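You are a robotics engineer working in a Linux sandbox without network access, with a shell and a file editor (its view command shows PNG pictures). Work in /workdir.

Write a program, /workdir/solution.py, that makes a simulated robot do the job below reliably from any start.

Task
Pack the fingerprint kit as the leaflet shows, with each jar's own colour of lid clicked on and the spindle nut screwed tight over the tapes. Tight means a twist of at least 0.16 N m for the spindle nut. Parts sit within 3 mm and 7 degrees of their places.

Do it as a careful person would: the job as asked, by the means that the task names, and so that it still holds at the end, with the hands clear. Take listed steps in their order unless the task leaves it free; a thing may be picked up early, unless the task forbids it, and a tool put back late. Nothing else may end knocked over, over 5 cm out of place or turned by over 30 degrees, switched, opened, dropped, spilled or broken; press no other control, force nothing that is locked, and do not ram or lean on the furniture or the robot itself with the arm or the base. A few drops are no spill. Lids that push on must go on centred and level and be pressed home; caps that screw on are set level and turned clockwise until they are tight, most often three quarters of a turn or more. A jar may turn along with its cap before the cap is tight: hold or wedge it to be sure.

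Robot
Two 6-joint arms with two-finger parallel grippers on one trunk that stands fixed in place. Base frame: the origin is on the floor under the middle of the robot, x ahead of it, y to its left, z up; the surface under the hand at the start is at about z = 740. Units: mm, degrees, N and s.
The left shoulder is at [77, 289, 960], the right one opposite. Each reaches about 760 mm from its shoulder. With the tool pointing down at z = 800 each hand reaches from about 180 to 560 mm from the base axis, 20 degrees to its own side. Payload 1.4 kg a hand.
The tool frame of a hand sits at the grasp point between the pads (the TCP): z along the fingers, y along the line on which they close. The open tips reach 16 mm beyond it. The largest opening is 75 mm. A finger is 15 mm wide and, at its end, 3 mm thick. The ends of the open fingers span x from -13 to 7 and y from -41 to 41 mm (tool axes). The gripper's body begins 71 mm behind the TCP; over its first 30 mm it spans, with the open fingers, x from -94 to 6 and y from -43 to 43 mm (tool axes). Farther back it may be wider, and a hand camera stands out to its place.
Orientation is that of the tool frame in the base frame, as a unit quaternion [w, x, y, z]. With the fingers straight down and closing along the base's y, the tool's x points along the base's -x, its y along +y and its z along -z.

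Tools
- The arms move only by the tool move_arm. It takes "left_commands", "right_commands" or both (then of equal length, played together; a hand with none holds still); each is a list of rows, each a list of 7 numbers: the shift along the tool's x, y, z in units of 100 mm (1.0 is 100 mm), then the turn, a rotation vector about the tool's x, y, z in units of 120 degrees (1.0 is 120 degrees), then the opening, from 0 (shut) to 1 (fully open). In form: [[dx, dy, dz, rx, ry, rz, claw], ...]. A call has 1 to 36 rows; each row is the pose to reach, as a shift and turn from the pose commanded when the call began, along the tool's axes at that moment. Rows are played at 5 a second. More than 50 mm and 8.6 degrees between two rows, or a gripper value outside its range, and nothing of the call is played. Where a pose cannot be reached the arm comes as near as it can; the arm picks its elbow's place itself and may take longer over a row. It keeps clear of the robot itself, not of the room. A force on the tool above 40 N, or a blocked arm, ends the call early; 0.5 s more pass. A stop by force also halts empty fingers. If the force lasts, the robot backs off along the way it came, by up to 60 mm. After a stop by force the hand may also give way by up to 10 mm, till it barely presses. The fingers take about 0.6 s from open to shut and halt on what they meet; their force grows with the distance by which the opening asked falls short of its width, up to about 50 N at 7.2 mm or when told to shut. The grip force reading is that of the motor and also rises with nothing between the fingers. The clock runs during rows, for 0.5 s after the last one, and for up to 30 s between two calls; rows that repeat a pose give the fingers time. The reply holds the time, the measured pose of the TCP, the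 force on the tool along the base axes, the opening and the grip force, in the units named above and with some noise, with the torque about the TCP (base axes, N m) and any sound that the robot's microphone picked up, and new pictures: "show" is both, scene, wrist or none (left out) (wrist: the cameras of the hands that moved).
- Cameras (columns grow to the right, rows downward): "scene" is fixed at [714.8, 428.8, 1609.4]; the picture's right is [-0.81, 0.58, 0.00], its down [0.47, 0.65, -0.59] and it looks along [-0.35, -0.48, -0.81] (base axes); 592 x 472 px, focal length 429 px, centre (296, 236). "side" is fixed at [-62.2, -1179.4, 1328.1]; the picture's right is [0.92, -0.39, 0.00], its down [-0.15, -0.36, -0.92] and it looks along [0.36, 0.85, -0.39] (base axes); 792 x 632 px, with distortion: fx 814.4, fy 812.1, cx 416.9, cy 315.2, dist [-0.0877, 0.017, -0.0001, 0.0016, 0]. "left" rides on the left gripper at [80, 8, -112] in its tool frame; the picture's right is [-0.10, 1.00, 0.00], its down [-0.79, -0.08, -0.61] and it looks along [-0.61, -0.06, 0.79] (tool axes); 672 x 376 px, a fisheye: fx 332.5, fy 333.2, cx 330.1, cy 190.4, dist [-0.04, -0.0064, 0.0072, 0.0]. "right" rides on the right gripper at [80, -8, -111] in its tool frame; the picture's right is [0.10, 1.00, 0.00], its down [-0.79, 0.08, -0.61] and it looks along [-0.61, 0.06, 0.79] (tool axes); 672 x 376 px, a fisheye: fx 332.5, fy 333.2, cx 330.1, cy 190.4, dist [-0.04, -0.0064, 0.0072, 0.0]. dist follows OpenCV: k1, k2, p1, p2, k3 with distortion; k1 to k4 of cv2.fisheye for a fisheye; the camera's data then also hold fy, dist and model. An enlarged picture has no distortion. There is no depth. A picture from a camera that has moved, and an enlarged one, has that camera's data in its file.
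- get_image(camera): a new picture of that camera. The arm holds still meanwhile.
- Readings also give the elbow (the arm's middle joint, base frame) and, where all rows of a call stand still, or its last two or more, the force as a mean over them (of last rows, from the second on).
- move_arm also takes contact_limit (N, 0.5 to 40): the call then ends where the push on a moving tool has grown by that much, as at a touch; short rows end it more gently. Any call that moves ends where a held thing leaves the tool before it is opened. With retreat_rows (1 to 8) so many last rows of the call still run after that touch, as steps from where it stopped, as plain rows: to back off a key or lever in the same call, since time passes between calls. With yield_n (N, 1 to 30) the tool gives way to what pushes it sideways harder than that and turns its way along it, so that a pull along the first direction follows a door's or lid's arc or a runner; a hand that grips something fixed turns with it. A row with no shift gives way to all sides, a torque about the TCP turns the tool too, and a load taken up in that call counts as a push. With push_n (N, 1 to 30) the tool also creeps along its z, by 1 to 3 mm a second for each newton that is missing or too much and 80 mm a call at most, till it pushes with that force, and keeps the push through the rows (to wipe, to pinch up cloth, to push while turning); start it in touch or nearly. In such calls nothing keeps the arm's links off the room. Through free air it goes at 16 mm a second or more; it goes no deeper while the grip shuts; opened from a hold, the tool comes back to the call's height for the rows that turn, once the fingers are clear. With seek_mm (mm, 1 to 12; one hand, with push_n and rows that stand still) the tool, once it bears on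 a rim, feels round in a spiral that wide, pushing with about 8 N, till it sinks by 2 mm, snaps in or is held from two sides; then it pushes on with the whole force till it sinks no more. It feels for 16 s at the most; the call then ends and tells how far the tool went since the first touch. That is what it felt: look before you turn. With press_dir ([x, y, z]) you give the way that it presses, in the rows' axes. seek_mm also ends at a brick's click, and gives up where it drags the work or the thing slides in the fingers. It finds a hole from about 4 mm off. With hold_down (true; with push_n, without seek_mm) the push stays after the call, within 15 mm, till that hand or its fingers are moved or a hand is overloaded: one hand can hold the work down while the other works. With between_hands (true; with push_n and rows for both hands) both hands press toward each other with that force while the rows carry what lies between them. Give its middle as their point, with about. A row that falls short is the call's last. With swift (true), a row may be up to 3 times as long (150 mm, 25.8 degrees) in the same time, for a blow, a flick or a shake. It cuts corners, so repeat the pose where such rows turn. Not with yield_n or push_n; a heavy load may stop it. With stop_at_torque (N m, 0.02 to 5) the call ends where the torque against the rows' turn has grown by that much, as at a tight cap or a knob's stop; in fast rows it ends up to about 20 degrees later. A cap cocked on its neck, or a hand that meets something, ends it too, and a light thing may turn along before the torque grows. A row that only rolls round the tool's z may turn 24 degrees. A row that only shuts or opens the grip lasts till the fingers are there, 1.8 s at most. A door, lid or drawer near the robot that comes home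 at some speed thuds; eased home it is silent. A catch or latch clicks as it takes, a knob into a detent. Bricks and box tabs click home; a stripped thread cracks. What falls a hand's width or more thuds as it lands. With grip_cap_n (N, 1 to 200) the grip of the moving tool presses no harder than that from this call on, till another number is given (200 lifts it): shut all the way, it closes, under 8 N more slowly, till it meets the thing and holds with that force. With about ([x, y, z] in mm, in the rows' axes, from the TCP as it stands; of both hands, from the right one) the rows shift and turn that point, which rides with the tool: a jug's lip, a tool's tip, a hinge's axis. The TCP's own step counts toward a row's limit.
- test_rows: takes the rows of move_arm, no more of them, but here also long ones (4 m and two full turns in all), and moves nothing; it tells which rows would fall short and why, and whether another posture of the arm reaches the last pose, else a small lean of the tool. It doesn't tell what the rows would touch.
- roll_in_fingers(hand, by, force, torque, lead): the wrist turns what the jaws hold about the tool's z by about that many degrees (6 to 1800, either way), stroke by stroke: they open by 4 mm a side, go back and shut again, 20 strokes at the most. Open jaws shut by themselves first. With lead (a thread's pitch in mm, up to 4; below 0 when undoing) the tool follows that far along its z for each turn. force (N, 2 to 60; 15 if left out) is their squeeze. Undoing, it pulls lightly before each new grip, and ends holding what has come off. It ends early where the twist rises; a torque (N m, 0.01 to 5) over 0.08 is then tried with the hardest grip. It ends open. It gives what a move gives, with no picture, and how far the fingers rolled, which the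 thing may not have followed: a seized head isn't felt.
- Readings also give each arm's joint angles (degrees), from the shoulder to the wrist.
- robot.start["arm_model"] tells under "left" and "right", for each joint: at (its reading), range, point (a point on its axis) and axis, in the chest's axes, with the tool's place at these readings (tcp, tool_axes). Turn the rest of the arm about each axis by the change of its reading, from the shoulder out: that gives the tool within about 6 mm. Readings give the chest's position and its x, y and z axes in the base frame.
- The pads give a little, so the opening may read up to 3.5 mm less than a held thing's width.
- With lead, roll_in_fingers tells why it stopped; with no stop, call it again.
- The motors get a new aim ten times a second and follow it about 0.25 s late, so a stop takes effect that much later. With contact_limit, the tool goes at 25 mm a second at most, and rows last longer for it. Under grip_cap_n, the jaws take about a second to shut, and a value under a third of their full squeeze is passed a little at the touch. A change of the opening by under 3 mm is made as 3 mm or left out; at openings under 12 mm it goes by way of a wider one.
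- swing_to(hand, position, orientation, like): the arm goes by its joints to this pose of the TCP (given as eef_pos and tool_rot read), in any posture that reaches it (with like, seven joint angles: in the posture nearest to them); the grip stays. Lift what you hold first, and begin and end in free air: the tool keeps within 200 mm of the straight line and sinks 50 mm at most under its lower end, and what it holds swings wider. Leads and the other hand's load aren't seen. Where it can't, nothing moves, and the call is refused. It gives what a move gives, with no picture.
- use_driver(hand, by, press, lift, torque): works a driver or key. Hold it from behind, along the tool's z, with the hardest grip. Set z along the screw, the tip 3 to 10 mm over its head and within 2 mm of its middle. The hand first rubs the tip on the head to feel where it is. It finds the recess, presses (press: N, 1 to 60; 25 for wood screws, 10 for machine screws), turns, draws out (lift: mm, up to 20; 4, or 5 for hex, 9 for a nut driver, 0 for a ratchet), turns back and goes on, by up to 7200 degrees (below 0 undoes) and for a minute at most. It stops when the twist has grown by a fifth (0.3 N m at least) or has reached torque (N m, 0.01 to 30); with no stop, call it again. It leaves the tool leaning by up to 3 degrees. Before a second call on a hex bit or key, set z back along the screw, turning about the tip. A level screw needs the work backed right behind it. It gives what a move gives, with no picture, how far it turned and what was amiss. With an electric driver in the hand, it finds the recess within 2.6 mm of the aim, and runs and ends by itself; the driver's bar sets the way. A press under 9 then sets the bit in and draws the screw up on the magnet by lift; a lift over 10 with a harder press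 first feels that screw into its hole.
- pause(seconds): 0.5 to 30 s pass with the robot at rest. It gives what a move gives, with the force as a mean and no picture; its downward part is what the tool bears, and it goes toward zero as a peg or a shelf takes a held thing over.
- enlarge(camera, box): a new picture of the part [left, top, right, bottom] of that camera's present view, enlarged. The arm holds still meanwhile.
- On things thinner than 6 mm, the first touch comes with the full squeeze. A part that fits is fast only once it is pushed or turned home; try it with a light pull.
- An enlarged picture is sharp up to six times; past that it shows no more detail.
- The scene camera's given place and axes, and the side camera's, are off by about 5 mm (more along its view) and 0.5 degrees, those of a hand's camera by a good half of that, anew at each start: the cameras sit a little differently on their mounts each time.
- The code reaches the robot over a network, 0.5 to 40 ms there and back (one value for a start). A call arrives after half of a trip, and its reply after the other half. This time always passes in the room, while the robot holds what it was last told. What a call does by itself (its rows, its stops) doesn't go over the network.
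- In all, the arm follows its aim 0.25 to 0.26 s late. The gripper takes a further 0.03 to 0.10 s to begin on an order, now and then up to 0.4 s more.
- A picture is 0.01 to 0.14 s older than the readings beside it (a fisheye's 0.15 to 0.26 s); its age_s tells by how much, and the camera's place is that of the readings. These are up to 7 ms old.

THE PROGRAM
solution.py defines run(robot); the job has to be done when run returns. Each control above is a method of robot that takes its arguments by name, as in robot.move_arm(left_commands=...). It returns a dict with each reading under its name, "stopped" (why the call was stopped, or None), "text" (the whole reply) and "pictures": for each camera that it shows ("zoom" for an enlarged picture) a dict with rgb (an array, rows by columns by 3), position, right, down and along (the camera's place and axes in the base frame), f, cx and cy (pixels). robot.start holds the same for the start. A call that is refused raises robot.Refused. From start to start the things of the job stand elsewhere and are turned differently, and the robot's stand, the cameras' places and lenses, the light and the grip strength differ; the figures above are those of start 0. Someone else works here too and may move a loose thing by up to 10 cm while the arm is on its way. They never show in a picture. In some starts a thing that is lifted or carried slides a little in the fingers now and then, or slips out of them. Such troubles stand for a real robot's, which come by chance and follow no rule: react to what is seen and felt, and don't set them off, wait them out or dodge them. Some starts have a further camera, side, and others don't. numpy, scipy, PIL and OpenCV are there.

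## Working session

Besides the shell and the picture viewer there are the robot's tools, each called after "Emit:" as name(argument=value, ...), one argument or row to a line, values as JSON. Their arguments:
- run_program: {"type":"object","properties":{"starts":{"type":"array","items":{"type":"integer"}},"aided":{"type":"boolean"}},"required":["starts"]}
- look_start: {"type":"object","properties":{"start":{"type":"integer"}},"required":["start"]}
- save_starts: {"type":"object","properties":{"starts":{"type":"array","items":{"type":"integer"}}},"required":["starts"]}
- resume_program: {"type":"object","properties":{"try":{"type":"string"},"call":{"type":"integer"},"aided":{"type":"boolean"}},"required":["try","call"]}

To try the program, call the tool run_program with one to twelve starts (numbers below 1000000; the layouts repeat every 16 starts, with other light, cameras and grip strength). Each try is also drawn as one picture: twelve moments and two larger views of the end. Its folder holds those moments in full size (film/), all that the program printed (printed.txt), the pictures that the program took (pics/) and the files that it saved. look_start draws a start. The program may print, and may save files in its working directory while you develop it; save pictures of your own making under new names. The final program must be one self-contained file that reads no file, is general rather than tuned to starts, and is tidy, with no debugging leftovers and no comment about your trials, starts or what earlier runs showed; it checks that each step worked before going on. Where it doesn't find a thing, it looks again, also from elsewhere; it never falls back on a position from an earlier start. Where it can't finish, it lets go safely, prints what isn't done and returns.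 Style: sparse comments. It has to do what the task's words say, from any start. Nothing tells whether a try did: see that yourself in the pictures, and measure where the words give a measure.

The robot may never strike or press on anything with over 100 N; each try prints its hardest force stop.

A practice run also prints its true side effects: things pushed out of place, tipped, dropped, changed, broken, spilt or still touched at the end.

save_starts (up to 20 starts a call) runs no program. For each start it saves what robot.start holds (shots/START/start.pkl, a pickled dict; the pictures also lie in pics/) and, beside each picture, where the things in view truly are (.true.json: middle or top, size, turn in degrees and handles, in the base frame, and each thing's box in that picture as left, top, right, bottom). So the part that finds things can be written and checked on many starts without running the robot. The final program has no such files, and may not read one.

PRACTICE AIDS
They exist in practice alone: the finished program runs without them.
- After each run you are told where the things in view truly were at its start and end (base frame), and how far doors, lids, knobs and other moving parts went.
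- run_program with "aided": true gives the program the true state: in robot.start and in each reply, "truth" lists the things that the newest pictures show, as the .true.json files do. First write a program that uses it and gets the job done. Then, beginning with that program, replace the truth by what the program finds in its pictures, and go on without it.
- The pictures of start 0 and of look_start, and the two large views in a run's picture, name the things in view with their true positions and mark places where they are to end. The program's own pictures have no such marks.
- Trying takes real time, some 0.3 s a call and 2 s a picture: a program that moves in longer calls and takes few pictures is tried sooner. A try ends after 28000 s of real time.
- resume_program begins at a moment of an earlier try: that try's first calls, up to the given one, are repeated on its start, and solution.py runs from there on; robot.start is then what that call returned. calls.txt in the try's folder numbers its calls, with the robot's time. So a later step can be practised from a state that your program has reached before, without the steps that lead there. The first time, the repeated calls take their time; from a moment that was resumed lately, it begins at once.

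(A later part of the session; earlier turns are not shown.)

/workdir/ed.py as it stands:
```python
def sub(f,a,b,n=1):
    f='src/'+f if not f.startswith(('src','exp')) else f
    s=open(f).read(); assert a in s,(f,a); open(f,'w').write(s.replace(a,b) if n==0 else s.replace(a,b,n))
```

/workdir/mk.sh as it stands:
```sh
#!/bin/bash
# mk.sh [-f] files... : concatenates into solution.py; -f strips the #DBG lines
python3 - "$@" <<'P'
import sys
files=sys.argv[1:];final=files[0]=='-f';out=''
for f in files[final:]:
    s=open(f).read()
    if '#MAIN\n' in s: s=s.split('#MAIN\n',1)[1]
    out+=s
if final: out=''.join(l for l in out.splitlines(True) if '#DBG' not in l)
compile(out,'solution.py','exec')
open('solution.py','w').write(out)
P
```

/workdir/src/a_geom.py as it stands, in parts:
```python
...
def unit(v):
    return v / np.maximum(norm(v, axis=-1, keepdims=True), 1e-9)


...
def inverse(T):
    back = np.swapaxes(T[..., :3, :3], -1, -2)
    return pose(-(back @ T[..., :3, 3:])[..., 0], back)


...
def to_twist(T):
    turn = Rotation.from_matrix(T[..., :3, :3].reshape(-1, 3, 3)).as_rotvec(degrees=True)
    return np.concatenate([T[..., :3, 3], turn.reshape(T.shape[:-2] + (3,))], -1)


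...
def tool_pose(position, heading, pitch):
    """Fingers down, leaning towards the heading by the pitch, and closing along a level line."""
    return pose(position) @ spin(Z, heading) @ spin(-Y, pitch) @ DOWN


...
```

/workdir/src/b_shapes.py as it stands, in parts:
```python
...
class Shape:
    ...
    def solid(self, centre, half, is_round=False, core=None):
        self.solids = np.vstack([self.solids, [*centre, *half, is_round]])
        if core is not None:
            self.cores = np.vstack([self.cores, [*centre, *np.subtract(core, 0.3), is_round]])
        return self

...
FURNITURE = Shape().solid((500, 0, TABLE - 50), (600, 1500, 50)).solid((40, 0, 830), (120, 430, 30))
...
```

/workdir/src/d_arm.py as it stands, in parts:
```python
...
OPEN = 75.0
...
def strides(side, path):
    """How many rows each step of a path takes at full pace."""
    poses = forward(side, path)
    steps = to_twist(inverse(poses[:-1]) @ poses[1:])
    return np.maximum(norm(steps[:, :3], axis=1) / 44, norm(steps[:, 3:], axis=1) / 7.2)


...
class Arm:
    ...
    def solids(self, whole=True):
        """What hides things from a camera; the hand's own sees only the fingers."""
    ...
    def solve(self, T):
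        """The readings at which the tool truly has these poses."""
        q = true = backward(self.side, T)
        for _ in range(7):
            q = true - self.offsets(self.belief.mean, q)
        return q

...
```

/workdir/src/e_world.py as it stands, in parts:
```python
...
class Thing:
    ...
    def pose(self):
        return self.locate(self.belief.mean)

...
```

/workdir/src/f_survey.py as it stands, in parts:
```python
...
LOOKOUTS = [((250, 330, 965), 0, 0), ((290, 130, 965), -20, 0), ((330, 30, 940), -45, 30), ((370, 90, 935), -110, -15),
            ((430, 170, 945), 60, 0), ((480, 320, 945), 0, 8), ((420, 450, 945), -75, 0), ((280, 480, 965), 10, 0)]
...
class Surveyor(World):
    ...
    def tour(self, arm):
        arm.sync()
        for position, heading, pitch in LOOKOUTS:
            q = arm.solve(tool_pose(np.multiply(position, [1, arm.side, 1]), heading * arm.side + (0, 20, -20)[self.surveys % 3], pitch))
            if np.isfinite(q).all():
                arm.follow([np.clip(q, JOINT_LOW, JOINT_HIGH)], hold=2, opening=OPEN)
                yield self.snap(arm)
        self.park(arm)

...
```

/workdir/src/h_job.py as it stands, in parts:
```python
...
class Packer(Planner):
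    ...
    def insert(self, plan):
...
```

```bash
cd /workdir && ./mk.sh -f src/[a-h]*.py && python3 lint.py && wc solution.py && cat src/a_geom.py
```

```text
unused: {'run': [1763], 'WOOD': [551]}
camera 750 {'picture'}
undefined: set()
[(999, 138), (1117, 137), (1313, 157), (1430, 143)]
 1773 11121 91000 solution.py
"""Packs the fingerprint kit. Units are mm, degrees, N and s; poses are 4x4 matrices."""
from collections import namedtuple
from contextlib import suppress

import cv2
import numpy as np
from numpy.linalg import norm
from scipy.optimize import linear_sum_assignment
from scipy.spatial.transform import Rotation

TABLE, DECK = 740.0, 774.0
SIDES = {'left': 1, 'right': -1}
X, Y, Z = np.eye(3)


class Failure(Exception):
    pass
import time, pickle, os  #DBG
np.set_printoptions(suppress=True, precision=2, linewidth=220)  #DBG
def log(*a):  #DBG
    with open('log.txt', 'a') as f: print(*['%.2f' % v if isinstance(v, (float, np.floating)) else v for v in a], file=f)  #DBG


# ---------------------------------------------------------------- geometry

def unit(v):
    return v / np.maximum(norm(v, axis=-1, keepdims=True), 1e-9)


def rotation(vector):
    v = np.radians(vector)
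    angle = norm(v, axis=-1)[..., None, None]
    k = np.cross(np.eye(3), v[..., None, :])
    return np.eye(3) + np.sinc(angle / np.pi) * k + 0.5 * np.sinc(angle / (2 * np.pi)) ** 2 * (k @ k)


def pose(position=(0, 0, 0), turn=np.eye(3)):
    position = np.asarray(position, float)
    T = np.zeros(np.broadcast_shapes(position.shape[:-1], turn.shape[:-2]) + (4, 4))
    T[..., :3, :3], T[..., :3, 3], T[..., 3, 3] = turn, position, 1
    return T


def spin(axis, angle):
    return pose(turn=rotation(np.multiply.outer(angle, axis)))


def inverse(T):
    back = np.swapaxes(T[..., :3, :3], -1, -2)
    return pose(-(back @ T[..., :3, 3:])[..., 0], back)


def from_twist(d):
    return pose(d[..., :3], rotation(d[..., 3:]))


def to_twist(T):
    turn = Rotation.from_matrix(T[..., :3, :3].reshape(-1, 3, 3)).as_rotvec(degrees=True)
    return np.concatenate([T[..., :3, 3], turn.reshape(T.shape[:-2] + (3,))], -1)


def apply(T, points):
    return points @ np.swapaxes(T[..., :3, :3], -1, -2) + T[..., None, :3, 3]


def moved(T, spheres):
    points = apply(T, spheres[:, :3])
    return np.concatenate([points, np.broadcast_to(spheres[:, 3:], points.shape[:-1] + (1,))], -1)


def locus(T, point):
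    return T[:3, :3] @ point + T[:3, 3]


def raised(T, height):
    return pose(np.multiply.outer(height, Z)) @ T


def yaw_of(T):
    return np.degrees(np.arctan2(T[..., 1, 0], T[..., 0, 0]))


def lean_of(T):
    return np.degrees(np.arccos(np.clip(T[..., 2, 2], -1, 1)))


def wrap(angle, period=360):
    return (angle + period / 2) % period - period / 2


def circle(count):
    angle = (np.arange(count) + 0.5) * 2 * np.pi / count
    return np.stack([np.cos(angle), np.sin(angle), 0 * angle], -1)


def between(a, b, count):
    return np.add(a, np.multiply.outer((np.arange(count) + 0.5) / count, np.subtract(b, a)))


def easing(count):
    pace = np.cumsum(np.minimum(1, 0.4 * np.minimum(np.arange(count) + 1, count - np.arange(count))))
    return pace / pace[-1]


def grid(*axes):
    return np.stack(np.meshgrid(*axes, indexing='ij'), -1).reshape(-1, len(axes)).astype(float)


# ---------------------------------------------------------------- kinematics

DOWN = pose(turn=np.diag([-1.0, 1.0, -1.0]))
JOINT_POINTS = np.array([(0, 0, 0), (20, 0, 0), (20, 0, 264), (265, 0, 324), (265, 0, 250), (265, 0, 250)], float)
JOINT_ZERO = np.array([0, 0, 90, 90, 90, 0], float)
JOINT_LOW = np.array([-110, -60, 17, -87, 15, -117], float)
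JOINT_HIGH = np.array([110, 110, 165, 87, 165, 117], float)


def tool_pose(position, heading, pitch):
    """Fingers down, leaning towards the heading by the pitch, and closing along a level line."""
    return pose(position) @ spin(Z, heading) @ spin(-Y, pitch) @ DOWN


def shoulder(side):
    return np.array([60.0, 300.0 * side, 960.0])


def joint_axes(side):
    return np.array([-side * Z, Y, Y, Y, side * X, side * Z])


def links(side, q):
    """The frames of the six links, each at its joint, and that of the tool."""
    turns = rotation((q - JOINT_ZERO)[..., None] * joint_axes(side))
    frames, T = [], pose(shoulder(side))
    for i, offset in enumerate(np.diff(JOINT_POINTS, axis=0, prepend=0)):
        T = T @ pose(offset, turns[..., i, :, :])
        frames.append(T)
    return frames + [T @ pose([-44, 0, -166.3]) @ DOWN]


def forward(side, q):
    return links(side, q)[-1]


def jacobian(side, q):
    """Columns: the tool's shift and turn, in base axes, for one radian of each joint."""
    *frames, tool = links(side, q)
    axes = np.array([T[:3, :3] @ axis for T, axis in zip(frames, joint_axes(side))])
    return np.vstack([np.cross(axes, tool[:3, 3] - np.array(frames)[:, :3, 3]).T, axes.T])


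def backward(side, T):
    """Joint angles for tool poses; NaN where the arm is too short."""
    wrist = T[..., :3, 3] - 166.3 * T[..., :3, 2] - 44 * T[..., :3, 0] - shoulder(side)
    swing = np.arctan2(wrist[..., 1], wrist[..., 0])
    R = spin(-Z, np.degrees(swing)) @ T @ DOWN
    tip = np.arctan2(R[..., 0, 2], R[..., 2, 2])
    out = np.hypot(wrist[..., 0], wrist[..., 1]) - 20 + 74 * np.sin(tip)
    up = wrist[..., 2] + 74 * np.cos(tip)
    upper, lower = 264, np.hypot(245, 60)
    cosine = (out ** 2 + up ** 2 - upper ** 2 - lower ** 2) / (2 * upper * lower)
    bend = np.arccos(np.where(abs(cosine) <= 1, cosine, np.nan))
    q2 = np.arctan2(out, up) - np.arctan2(lower * np.sin(bend), upper + lower * np.cos(bend))
    q3 = bend + np.arctan2(60, 245)
    q5 = np.pi / 2 - side * np.arcsin(np.clip(R[..., 1, 2], -1, 1))
    q6 = side * np.arctan2(R[..., 1, 0], R[..., 1, 1])
    return np.degrees(np.stack([-side * swing, q2, q3, tip - q2 - q3 + np.pi, q5, q6], -1))


def slack(q):
    """Degrees to the nearest joint limit; negative where the pose is out of reach."""
    return np.nan_to_num(np.minimum(q - JOINT_LOW, JOINT_HIGH - q).min(-1), nan=-99)


# ---------------------------------------------------------------- pictures

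class Picture:
    def __init__(self, data):
        self.rgb = data['rgb']
        self.size = np.array(self.rgb.shape[1::-1])
        u, _, vt = np.linalg.svd(np.array([data['right'], data['down'], data['along']], float).T)
        self.nominal = pose(data['position'], u @ vt)
        self.focal = np.array([data['f'], data.get('fy', data['f'])], float)
        self.centre = np.array([data['cx'], data['cy']]) - 0.5
        self.fisheye = data.get('model') == 'fisheye'
        self.dist = np.resize(np.r_[data.get('dist', []), np.zeros(5)], 5)
        self.linear = cv2.GaussianBlur((self.rgb.astype(np.float32) / 100) ** 1.8, (0, 0), 0.7)

    def project(self, points):
        xy, depth, k = points[..., :2], points[..., 2:], self.dist
        if self.fisheye:
            angle = np.arctan2(norm(xy, axis=-1, keepdims=True), depth)
            m = unit(xy) * angle * np.polyval([k[3], k[2], k[1], k[0], 1], angle ** 2)
        else:
            m = np.clip(xy / np.maximum(depth, 1e-3), -3, 3)
            r2 = np.minimum((m ** 2).sum(-1, keepdims=True), 1.5)
            skew = 2 * m * (m @ k[[3, 2]])[..., None] + r2 * k[[3, 2]]
            m = m * np.polyval([k[4], k[1], k[0], 1], r2) + skew
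        return m * self.focal + self.centre

    def holds(self, pixels, margin=3):
        return ((pixels > margin) & (pixels < self.size - 1 - margin)).all(-1)


def sample(image, pixels):
    flat = pixels.reshape(-1, 2).astype(np.float32)
    rows = np.resize(flat, (len(flat) // 1024 + 1, 1024, 2))
    values = cv2.remap(image, rows, None, cv2.INTER_LINEAR, borderMode=cv2.BORDER_REPLICATE)
    return values.reshape((-1,) + image.shape[2:])[:len(flat)].reshape(pixels.shape[:-1] + image.shape[2:])
```

```bash
cd /workdir && cat src/c1_track.py src/c2_detect.py
```

```text
from b_shapes import *
#MAIN


# ---------------------------------------------------------------- fitting shapes to pictures

STEP = 1e-3
NUDGES = from_twist(np.vstack([np.zeros(6), STEP * np.eye(6)]))


def image_edges(picture, T, rows):
    """Pixels of the edge points and their normals, which point to the darker side where that is known."""
    points = rows[:, 0]
    pixels, ahead, aside = picture.project(apply(T, np.stack([points, points + 0.1 * rows[:, 1], points + 0.1 * rows[:, 2]])))
    normals = unit(ahead - pixels)[:, ::-1] * [-1, 1]
    return pixels, np.where(((aside - pixels) * normals).sum(1, keepdims=True) < 0, -normals, normals)


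def pixel_rates(picture, T, points):
    pixels = picture.project(apply(T @ NUDGES, points))
    return np.moveaxis(pixels[1:] - pixels[0], 0, -1) / STEP


def contrast(before, after, darkens):
    step = before - after
    size = np.where(darkens, np.maximum(step.mean(-1), 0), norm(step, axis=-1) / 1.7)
    return size, ((before + after).mean(-1) / 2 + 0.03) ** -0.6


def find_edges(picture, pixels, normals, darkens, reach):
    """Offsets along the normals to the likeliest edges, and how strong those are."""
    offsets = np.arange(-np.ceil(reach) - 1.5, np.ceil(reach) + 1.6, 0.5)
    line = pixels[:, None] + normals[:, None] * offsets[:, None]
    aside = 1.5 * (normals[:, None, ::-1] * [-1, 1])
    values = sample(picture.linear, np.stack([line - aside, line, line + aside])).mean(0)
    size, gain = contrast(values[:, :-4], values[:, 4:], darkens[:, None])
    offsets = offsets[3:-3]
    peak = (size[:, 1:-1] >= size[:, 2:]) & (size[:, 1:-1] > size[:, :-2])
    strength = np.where(peak, (size * gain)[:, 1:-1], 0)
    j = (np.sqrt(strength) * np.exp(-(offsets / reach) ** 2)).argmax(1)
    i = np.arange(len(j))
    a, b, c = size[i, j], size[i, j + 1], size[i, j + 2]
    return offsets[j] + np.clip(0.25 * (a - c) / np.minimum(a - 2 * b + c, -1e-9), -0.5, 0.5), strength[i, j]


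def best_shift(picture, pixels, normals, darkens, spread):
    """The shift in the picture, within the given covariance, that lays most edge points on edges."""
    reach = np.minimum(3.5 * np.sqrt(np.diag(spread)), 200) + 1
    step = max(1.0, np.sqrt(reach.prod()) / 14)
    shift, score = np.zeros(2), 0
    image = picture.linear if step < 2.5 else cv2.GaussianBlur(picture.linear, (0, 0), step / 2.5)
    for step, reach, image in ((step, reach, image), (max(1.0, step / 3), np.full(2, step), picture.linear)):
        shifts = shift + grid(*[step * np.arange(-n, n + 1) for n in (reach / step).astype(int)])
        spots = pixels + shifts[:, None]
        size, gain = contrast(*sample(image, np.stack([spots - step * normals, spots + step * normals])), darkens)
        scores = (np.minimum(size * gain, 0.35) / 0.35 * picture.holds(spots)).mean(1)
        scores -= 0.006 * (shifts @ np.linalg.inv(spread + np.eye(2)) * shifts).sum(1)
        shift, score = shifts[scores.argmax()], scores.max()
    return shift, score


class Fit:
    """The pose of a shape in a picture, starting from a guess with a known covariance in the shape's frame."""

    FAINT, SWELL = 0.05, 0.2

    def __init__(self, picture, shape, guess, spread, others):
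        self.picture, self.shape, self.guess, self.others = picture, shape, guess, others
        self.spread = spread + 1e-8 * np.eye(6)
        self.pose, self.count, self.share, self.surprise, self.length, self.score = guess, 0, 0.0, 0.0, 0.0, 0.0
        rows = self.visible(guess)
        self.size = len(rows)
        if len(rows) >= 12:
            self.refine(self.search(rows[::len(rows) // 120 + 1]))

    def visible(self, T):
        rows = self.shape.outline(inverse(T)[:3, 3])
        points = apply(T, rows[:, 0])
        keep = self.picture.holds(self.picture.project(points)) & (points[:, 2] > 20)
        return rows[keep][~self.others.hide(np.zeros(3), points[keep], 1.5)]

    def search(self, rows):
        rates = pixel_rates(self.picture, self.guess, rows[:, 0])
        mean_rate = rates.mean(0)
        shift_spread = mean_rate @ self.spread @ mean_rate.T
        gain = self.spread @ mean_rate.T @ np.linalg.inv(shift_spread + 0.01 * np.eye(2))
        rest = self.spread - gain @ mean_rate @ self.spread
        warp = np.sqrt(np.einsum('nai,ij,naj', rates, rest, rates) / len(rows))
        draws = np.random.default_rng(0).multivariate_normal(np.zeros(6), rest, int(min(40, warp ** 2 / 2)) + 1, check_valid='ignore')
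        draws[0] = 0
        found = []
        for draw in draws:
            edges = image_edges(self.picture, self.guess @ from_twist(draw), rows)
            shift, score = best_shift(self.picture, *edges, rows[:, 2].any(1), shift_spread)
            found.append((score, draw, edges[0] + shift))
        _, state, target = max(found, key=lambda item: item[0])
        for _ in range(2):
            state = state + gain @ (target - image_edges(self.picture, self.guess @ from_twist(state), rows)[0]).mean(0)
        self.reach = np.clip(2 + 1.5 * warp, 3, 12)
        return state

    def refine(self, state):
        """Besides the pose, it allows for an outline that looks a little too wide or too slim all round."""
        prior = np.linalg.inv(np.pad(self.spread, (0, 1)) + np.diag([0] * 6 + [self.SWELL ** 2]))
        for reach in np.geomspace(self.reach, 2, 3 + int(self.reach / 3)):
            T = self.guess @ from_twist(state)
            rows = self.visible(T)
            if len(rows) < 12:
                return
            pixels, normals = image_edges(self.picture, T, rows)
            offsets, strength = find_edges(self.picture, pixels, normals, rows[:, 2].any(1), reach)
            rates = np.einsum('na,nai->ni', normals, pixel_rates(self.picture, T, rows[:, 0]))
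            noise = np.hypot(0.25, 0.1 * norm(rates[:, :3], axis=1))
            trust = np.clip(strength / self.FAINT - 0.7, 0, 1) * min(1, 40 / len(rows)) / noise ** 2
            rates = np.c_[rates, np.sign(((pixels - pixels.mean(0)) * normals).sum(1))]
            step = np.zeros(7)
            for scale in (reach / 2, reach / 3, reach / 4, reach / 4):
                weights = trust / (1 + ((offsets - rates @ step) / np.maximum(scale, 1.3 * noise)) ** 2) ** 1.5
                normal = rates.T @ (weights[:, None] * rates)
                step = np.linalg.solve(normal + prior, rates.T @ (weights * offsets) - prior[:, :6] @ state)
            state = to_twist(from_twist(state) @ from_twist(step[:6]))
        misses = offsets - rates @ step
        self.information = (normal - np.outer(normal[6], normal[6]) / (normal + prior)[6, 6])[:6, :6]
        self.pose, self.pull = self.guess @ from_twist(state), rates.T[:6] @ (weights * misses)
        hits, gaps = (abs(misses) < 2.5 * noise) & (strength > self.FAINT), pixels[:, None] - pixels
        self.rows, self.hits = rows, hits  #DBG
        lengths = 1 / np.exp(-(gaps ** 2).sum(-1) / 144 - (gaps * normals).sum(-1) ** 2 / 2.25).sum(1)  # each line counts once
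        self.count, self.share, self.length, self.score = hits.sum(), hits.mean(), lengths.sum(), lengths @ (hits - 0.4)
        self.surprise = np.sqrt(state @ prior[:6, :6] @ state)

    def merit(self, rival):
        return min(rival.size, 30) / 0.6 * self.score / max(self.length, rival.length, 1e-6) - self.surprise ** 2 / 2


class Belief:
    """One Gaussian over the errors of the arms and cameras and the poses of all things."""

    def __init__(self):
        self.mean, self.cov = np.zeros(0), np.zeros((0, 0))

    def add(self, sigma):
        block = slice(len(self.mean), len(self.mean) + len(sigma))
        self.mean, self.cov = np.pad(self.mean, (0, len(sigma))), np.pad(self.cov, (0, len(sigma)))
        self.fade(block, 0, sigma)
        return block

    def fade(self, block, keep, sigma):
        keep = np.broadcast_to(keep, len(sigma))
        self.mean[block] *= keep
        self.cov[block] *= keep[:, None]
        self.cov[:, block] *= keep
        self.cov[block, block] += np.diag((1 - keep ** 2) * np.square(sigma))

    def loosen(self, block, sigma):
        self.cov[block, block] += np.diag(np.square(sigma))

    def linearise(self, function, origin=None):
        poses = function(self.mean + np.vstack([0 * self.mean, STEP * np.eye(len(self.mean))]))
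        twists = to_twist(inverse(poses[0] if origin is None else origin) @ poses)
        return poses[0], twists[0], (twists[1:] - twists[0]).T / STEP

    def predict(self, function):
        T, _, rates = self.linearise(function)
        return T, rates @ self.cov @ rates.T

    def update(self, function, seen, information, pull=np.zeros(6)):
        start = self.mean
        for _ in range(5):
            _, miss, rates = self.linearise(function, seen)
            gain = self.cov @ rates.T @ np.linalg.inv(np.eye(6) + information @ rates @ self.cov @ rates.T)
            before, self.mean = self.mean, start + gain @ (pull - information @ (miss + rates @ (start - self.mean)))
            if abs(rates @ (self.mean - before)).max() < 0.5:
                break
        self.cov = self.cov - gain @ information @ rates @ self.cov
        self.cov = (self.cov + self.cov.T) / 2
from c1_track import *
#MAIN


# ---------------------------------------------------------------- finding things by colour

WOOD, GLARE, GREEN, BLACK, WHITE, RED, ORANGE, BLUE, PURPLE, YELLOW, BRASS, HIDDEN = range(12)
COLOURS = np.array([  # warmth, magenta and brightness against the table's, then their spreads
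    (0.02, -0.02, -0.05, 0.11, 0.05, 0.45), (-0.16, 0.01, 0.45, 0.07, 0.04, 0.3), (-0.35, -0.115, 0.3, 0.08, 0.035, 0.35),
    (-0.36, 0.02, -0.7, 0.1, 0.06, 0.5), (-0.34, -0.01, 0.7, 0.08, 0.035, 0.35), (0.5, 0.7, -0.4, 0.25, 0.2, 0.55),
    (0.56, 0.08, -0.45, 0.17, 0.09, 0.45), (-0.85, 0.04, -0.15, 0.15, 0.07, 0.4), (-0.4, 0.8, -0.9, 0.2, 0.28, 0.4),
    (0.04, -0.22, 0.6, 0.09, 0.05, 0.22), (0.35, -0.33, -0.15, 0.25, 0.1, 0.5)], np.float32)
OPPONENTS = np.array([(0.707, 0, -0.707), (0.707, -1.414, 0.707), (0.333, 0.333, 0.333)], np.float32).T
WORK_LOW, WORK_HIGH = np.array([170, -620]), np.array([800, 600])


class View:
    """A picture taken from a known place, as a map of colour names."""

    def __init__(self, picture, place, robot_solids):
        self.picture, self.eye, self.to_camera = picture, place[:3, 3], inverse(place)
        shades = np.log(cv2.GaussianBlur(picture.rgb.astype(np.float32), (0, 0), 0.8) + 6) @ OPPONENTS
        shades -= self.table_shade(shades)
        cost = [(((shades - mean) / spread) ** 2).sum(-1) + 2 * np.log(spread.prod()) for mean, spread in COLOURS.reshape(-1, 2, 3)]
        self.names = np.pad(np.argmin(cost, 0).astype(np.uint8)[1:-1, 1:-1], 1, constant_values=HIDDEN)
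        self.cover(robot_solids)

    def cover(self, solids):
        for T, half in zip(solids.frames, solids.half):
            cuts = np.linspace(-1, 1, int(half[1] / 50) + 2)
            for span in zip(cuts, cuts[1:]):
                corners = apply(self.to_camera @ T, grid((-1, 0, 1), span, (-1, 0, 1)) * (half + 4))
                if corners[:, 2].max() > 20:
                    hull = cv2.convexHull(self.picture.project(corners[corners[:, 2] > 0]).round().astype(np.int32))
                    cv2.fillConvexPoly(self.names, hull, HIDDEN)

    def table_shade(self, shades):
        pixels = self.picture.project(apply(self.to_camera, grid(range(200, 800, 6), range(-500, 550, 6), [TABLE])))
        found = sample(shades, np.vstack([pixels[self.picture.holds(pixels)], self.picture.centre]))
        shade = np.array([0.4, -0.02, 0])
        for _ in range(4):
            weights = np.exp(-(((found - shade)[:, :2] / [0.1, 0.06]) ** 2).sum(1)) + 1e-9
            shade = weights @ found / weights.sum()
        return shade.astype(np.float32)

    def colours(self, points):
        local = apply(self.to_camera, points)
        u, v = np.moveaxis(np.clip(self.picture.project(local).round(), 0, self.picture.size - 1).astype(int), -1, 0)
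        names = np.where(local[..., 2] > 20, self.names[v, u], HIDDEN)
        return names, (names != HIDDEN) * np.minimum(1, self.picture.focal[0] / norm(local, axis=-1)) ** 2


class Patch:
    """The part of a thing that has one colour, as an upright box or cylinder."""

    def __init__(self, colour, half, bottom, top, is_round=True):
        self.colour, self.centre, self.half = colour, (bottom + top) / 2 * Z, np.array([*half, (top - bottom) / 2])
        self.body = Solids([(pose(), Shape().solid(self.centre, self.half, is_round).solids)])
        self.step = np.clip(np.median(self.half) / 3, 4, 16)
        lattice = np.outer(np.arange(100), 1.22074 ** -np.arange(1, 4)) % 1
        self.points = self.centre + (2 * lattice - 1) * (self.half + 2.5 * self.step)

    def match(self, views, poses):
        """How much more of the patch's outline has its colour than of what lies around it."""
        points, sums = apply(poses, self.points), np.zeros((2, 2, len(poses)))
        for view in views:
            names, weights = view.colours(points)
            if weights.any():
                eyes = np.repeat(apply(inverse(poses), view.eye[None]), len(self.points), 1)
                inside = self.body.hide(eyes.reshape(-1, 3), (3 * self.points - 2 * eyes).reshape(-1, 3)).reshape(names.shape)
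                weights = weights * np.array([inside, ~inside])
                sums += [(weights * (names == self.colour)).sum(-1), weights.sum(-1)]
        return sums[0, 0] / (sums[1, 0] + 6) - (sums[0, 1] + 6) / (sums[1, 1] + 12)

    def spots(self, views, height, low, high, taken):
        xs, ys = np.arange(low[0], high[0], self.step), np.arange(low[1], high[1], self.step)
        spots, total, weight = grid(xs, ys, [height]), 0, 0.1
        for names, weights in (view.colours(spots) for view in views):
            total, weight = total + weights * (names == self.colour), weight + weights
        share = (total / weight).reshape(len(xs), len(ys))
        peaks = cv2.blur(share, (3, 3)) - cv2.blur(share, (int(4 * self.half.max() / self.step) | 1,) * 2)
        order = np.argsort(-np.where(taken.distance(spots, 5) > 3, peaks.ravel(), -1))
        return spots[order[:250]]

    def search(self, views, rest, yaws, low, high, taken):
        """The likeliest poses, each the resting pose turned and shifted on the level, with their scores."""
        centre = apply(rest, self.centre[None])[0]
        spots = self.spots(views, centre[2], low, high, taken)[::1 + len(yaws) // 4]
        place = lambda rows: pose(rows[:, :3]) @ spin(Z, rows[:, 3]) @ pose(-centre) @ rest
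        rows = np.array([(*spot, yaw) for spot in spots for yaw in yaws])
        scores, found = self.match(views, place(rows)), []
        while len(rows) and len(found) < 4:
            best = rows[scores.argmax()]
            apart = norm(rows[:, :2] - best[:2], axis=1) > 6 * self.step
            rows, scores = rows[apart], scores[apart]
            moves = grid(*[(-self.step, 0, self.step)] * 2, [0], (-6, 0, 6) if len(yaws) > 1 else [0])
            for scale in (1, 1, 0.5, 0.25):
                near = self.match(views, place(best + scale * moves))
                best = best + scale * moves[near.argmax()]
            found.append((near.max() * (best[0] > WORK_LOW[0]), place(best[None])[0]))
        return sorted(found, key=lambda item: -item[0])
```

```bash
cd /workdir && awk 'length>132 {print NR": "length": "$0}' solution.py
```

```text
374: 135: FURNITURE.solid((0, 0, 1200), (45, 45, 400), True).solid((60, 300, 920), (50, 50, 70), True).solid((60, -300, 920), (50, 50, 70), True)
461: 134:         draws = np.random.default_rng(0).multivariate_normal(np.zeros(6), rest, int(min(40, warp ** 2 / 2)) + 1, check_valid='ignore')
733: 134:         """True joint angles less their readings: zero errors, play, sag, and a shift of the arm's foot that fades at full stretch."""
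783: 135:         path = np.vstack([np.linspace(a, b, int(rows / 1.11) + 2)[1:] for a, b, rows in zip(path, path[1:], strides(self.side, path))])
786: 133:             rows = np.c_[to_twist(inverse(self.command) @ poses) / np.repeat([100, 120], 3), np.full(len(part), self.opening / OPEN)]
999: 138:         return [(pose(2 * (X + Z)), FURNITURE.solids[1:])] + [group for arm in self.arms for group in arm.solids(whole=arm is not source)]
1117: 137:             q = arm.solve(tool_pose(np.multiply(position, [1, arm.side, 1]), heading * arm.side + (0, 20, -20)[self.surveys % 3], pitch))
1313: 157:             cost[usable] = np.where(room.min(1) > -0.15, strain + 3 * np.maximum(2.5 - room.min(1), 0) ** 2 + np.maximum(2.5 - room, 0).mean(1) * 10, np.inf)
1430: 143:     side = unit(T[:3, 1] - up * (up @ T[:3, 1])) if part.is_round else max(Y, -Y, np.cross(up, Y), np.cross(Y, up), key=lambda v: v @ T[:3, 1])
1558: 134:         """Lets the held part creep into its seat; returns whether it went in. A push on the bottom would swivel it in the fingers."""
```

```bash
cd /workdir && cat > /tmp/e2.py <<'E'
import sys; sys.path.insert(0,'/workdir')
from ed import sub
sub('b_shapes.py','''FURNITURE.solid((0, 0, 1200), (45, 45, 400), True).solid((60, 300, 920), (50, 50, 70), True).solid((60, -300, 920), (50, 50, 70), True)''',
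'''FURNITURE.solid((0, 0, 1200), (45, 45, 400), True)
FURNITURE.solid((60, 300, 920), (50, 50, 70), True).solid((60, -300, 920), (50, 50, 70), True)''')
sub('c1_track.py','''        draws = np.random.default_rng(0).multivariate_normal(np.zeros(6), rest, int(min(40, warp ** 2 / 2)) + 1, check_valid='ignore')
''','''        count = int(min(40, warp ** 2 / 2)) + 1
        draws = np.random.default_rng(0).multivariate_normal(np.zeros(6), rest, count, check_valid='ignore')
''')
sub('d_arm.py','''"""True joint angles less their readings: zero errors, play, sag, and a shift of the arm's foot that fades at full stretch."""''',
'''"""True joint angles less their readings: zero errors, play, sag, and a foot shift that fades at full stretch."""''')
sub('d_arm.py','''        path = np.vstack([np.linspace(a, b, int(rows / 1.11) + 2)[1:] for a, b, rows in zip(path, path[1:], strides(self.side, path))])
''','''        counts = (strides(self.side, path) / 1.11).astype(int) + 2
        path = np.vstack([np.linspace(a, b, count)[1:] for a, b, count in zip(path, path[1:], counts)])
''')
sub('d_arm.py','''            rows = np.c_[to_twist(inverse(self.command) @ poses) / np.repeat([100, 120], 3), np.full(len(part), self.opening / OPEN)]
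''','''            steps = to_twist(inverse(self.command) @ poses) / np.repeat([100, 120], 3)
            rows = np.c_[steps, np.full(len(part), self.opening / OPEN)]
''')
sub('e_world.py','''        return [(pose(2 * (X + Z)), FURNITURE.solids[1:])] + [group for arm in self.arms for group in arm.solids(whole=arm is not source)]
''','''        arms = [group for arm in self.arms for group in arm.solids(whole=arm is not source)]
        return [(pose(2 * (X + Z)), FURNITURE.solids[1:])] + arms
''')
sub('f_survey.py','''        for position, heading, pitch in LOOKOUTS:
            q = arm.solve(tool_pose(np.multiply(position, [1, arm.side, 1]), heading * arm.side + (0, 20, -20)[self.surveys % 3], pitch))
''','''        aside = (0, 20, -20)[self.surveys % 3]
        for position, heading, pitch in LOOKOUTS:
            q = arm.solve(tool_pose(np.multiply(position, [1, arm.side, 1]), heading * arm.side + aside, pitch))
''')
sub('g_plan.py','''            cost[usable] = np.where(room.min(1) > -0.15, strain + 3 * np.maximum(2.5 - room.min(1), 0) ** 2 + np.maximum(2.5 - room, 0).mean(1) * 10, np.inf)
''','''            want = np.maximum(2.5 - room, 0)
            cost[usable] = np.where(room.min(1) > -0.15, strain + 3 * want.max(1) ** 2 + 10 * want.mean(1), np.inf)
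''')
sub('h_job.py','''    side = unit(T[:3, 1] - up * (up @ T[:3, 1])) if part.is_round else max(Y, -Y, np.cross(up, Y), np.cross(Y, up), key=lambda v: v @ T[:3, 1])
''','''    side = unit(T[:3, 1] - up * (up @ T[:3, 1]))
    if not part.is_round:
        side = max(Y, -Y, np.cross(up, Y), np.cross(Y, up), key=lambda way: way @ T[:3, 1])
''')
sub('h_job.py','''"""Lets the held part creep into its seat; returns whether it went in. A push on the bottom would swivel it in the fingers."""''',
'''"""Lets the held part creep into its seat, short of the bottom, where it would swivel; returns whether it went in."""''')
E
python3 /tmp/e2.py && ./mk.sh -f src/[a-h]*.py && python3 lint.py && ./mk.sh src/[a-h]*.py && rm -rf old/src_057 && cp -r src old/src_057
```

```text
unused: {'run': [1772], 'WOOD': [553]}
camera 752 {'picture'}
undefined: set()
[]
```

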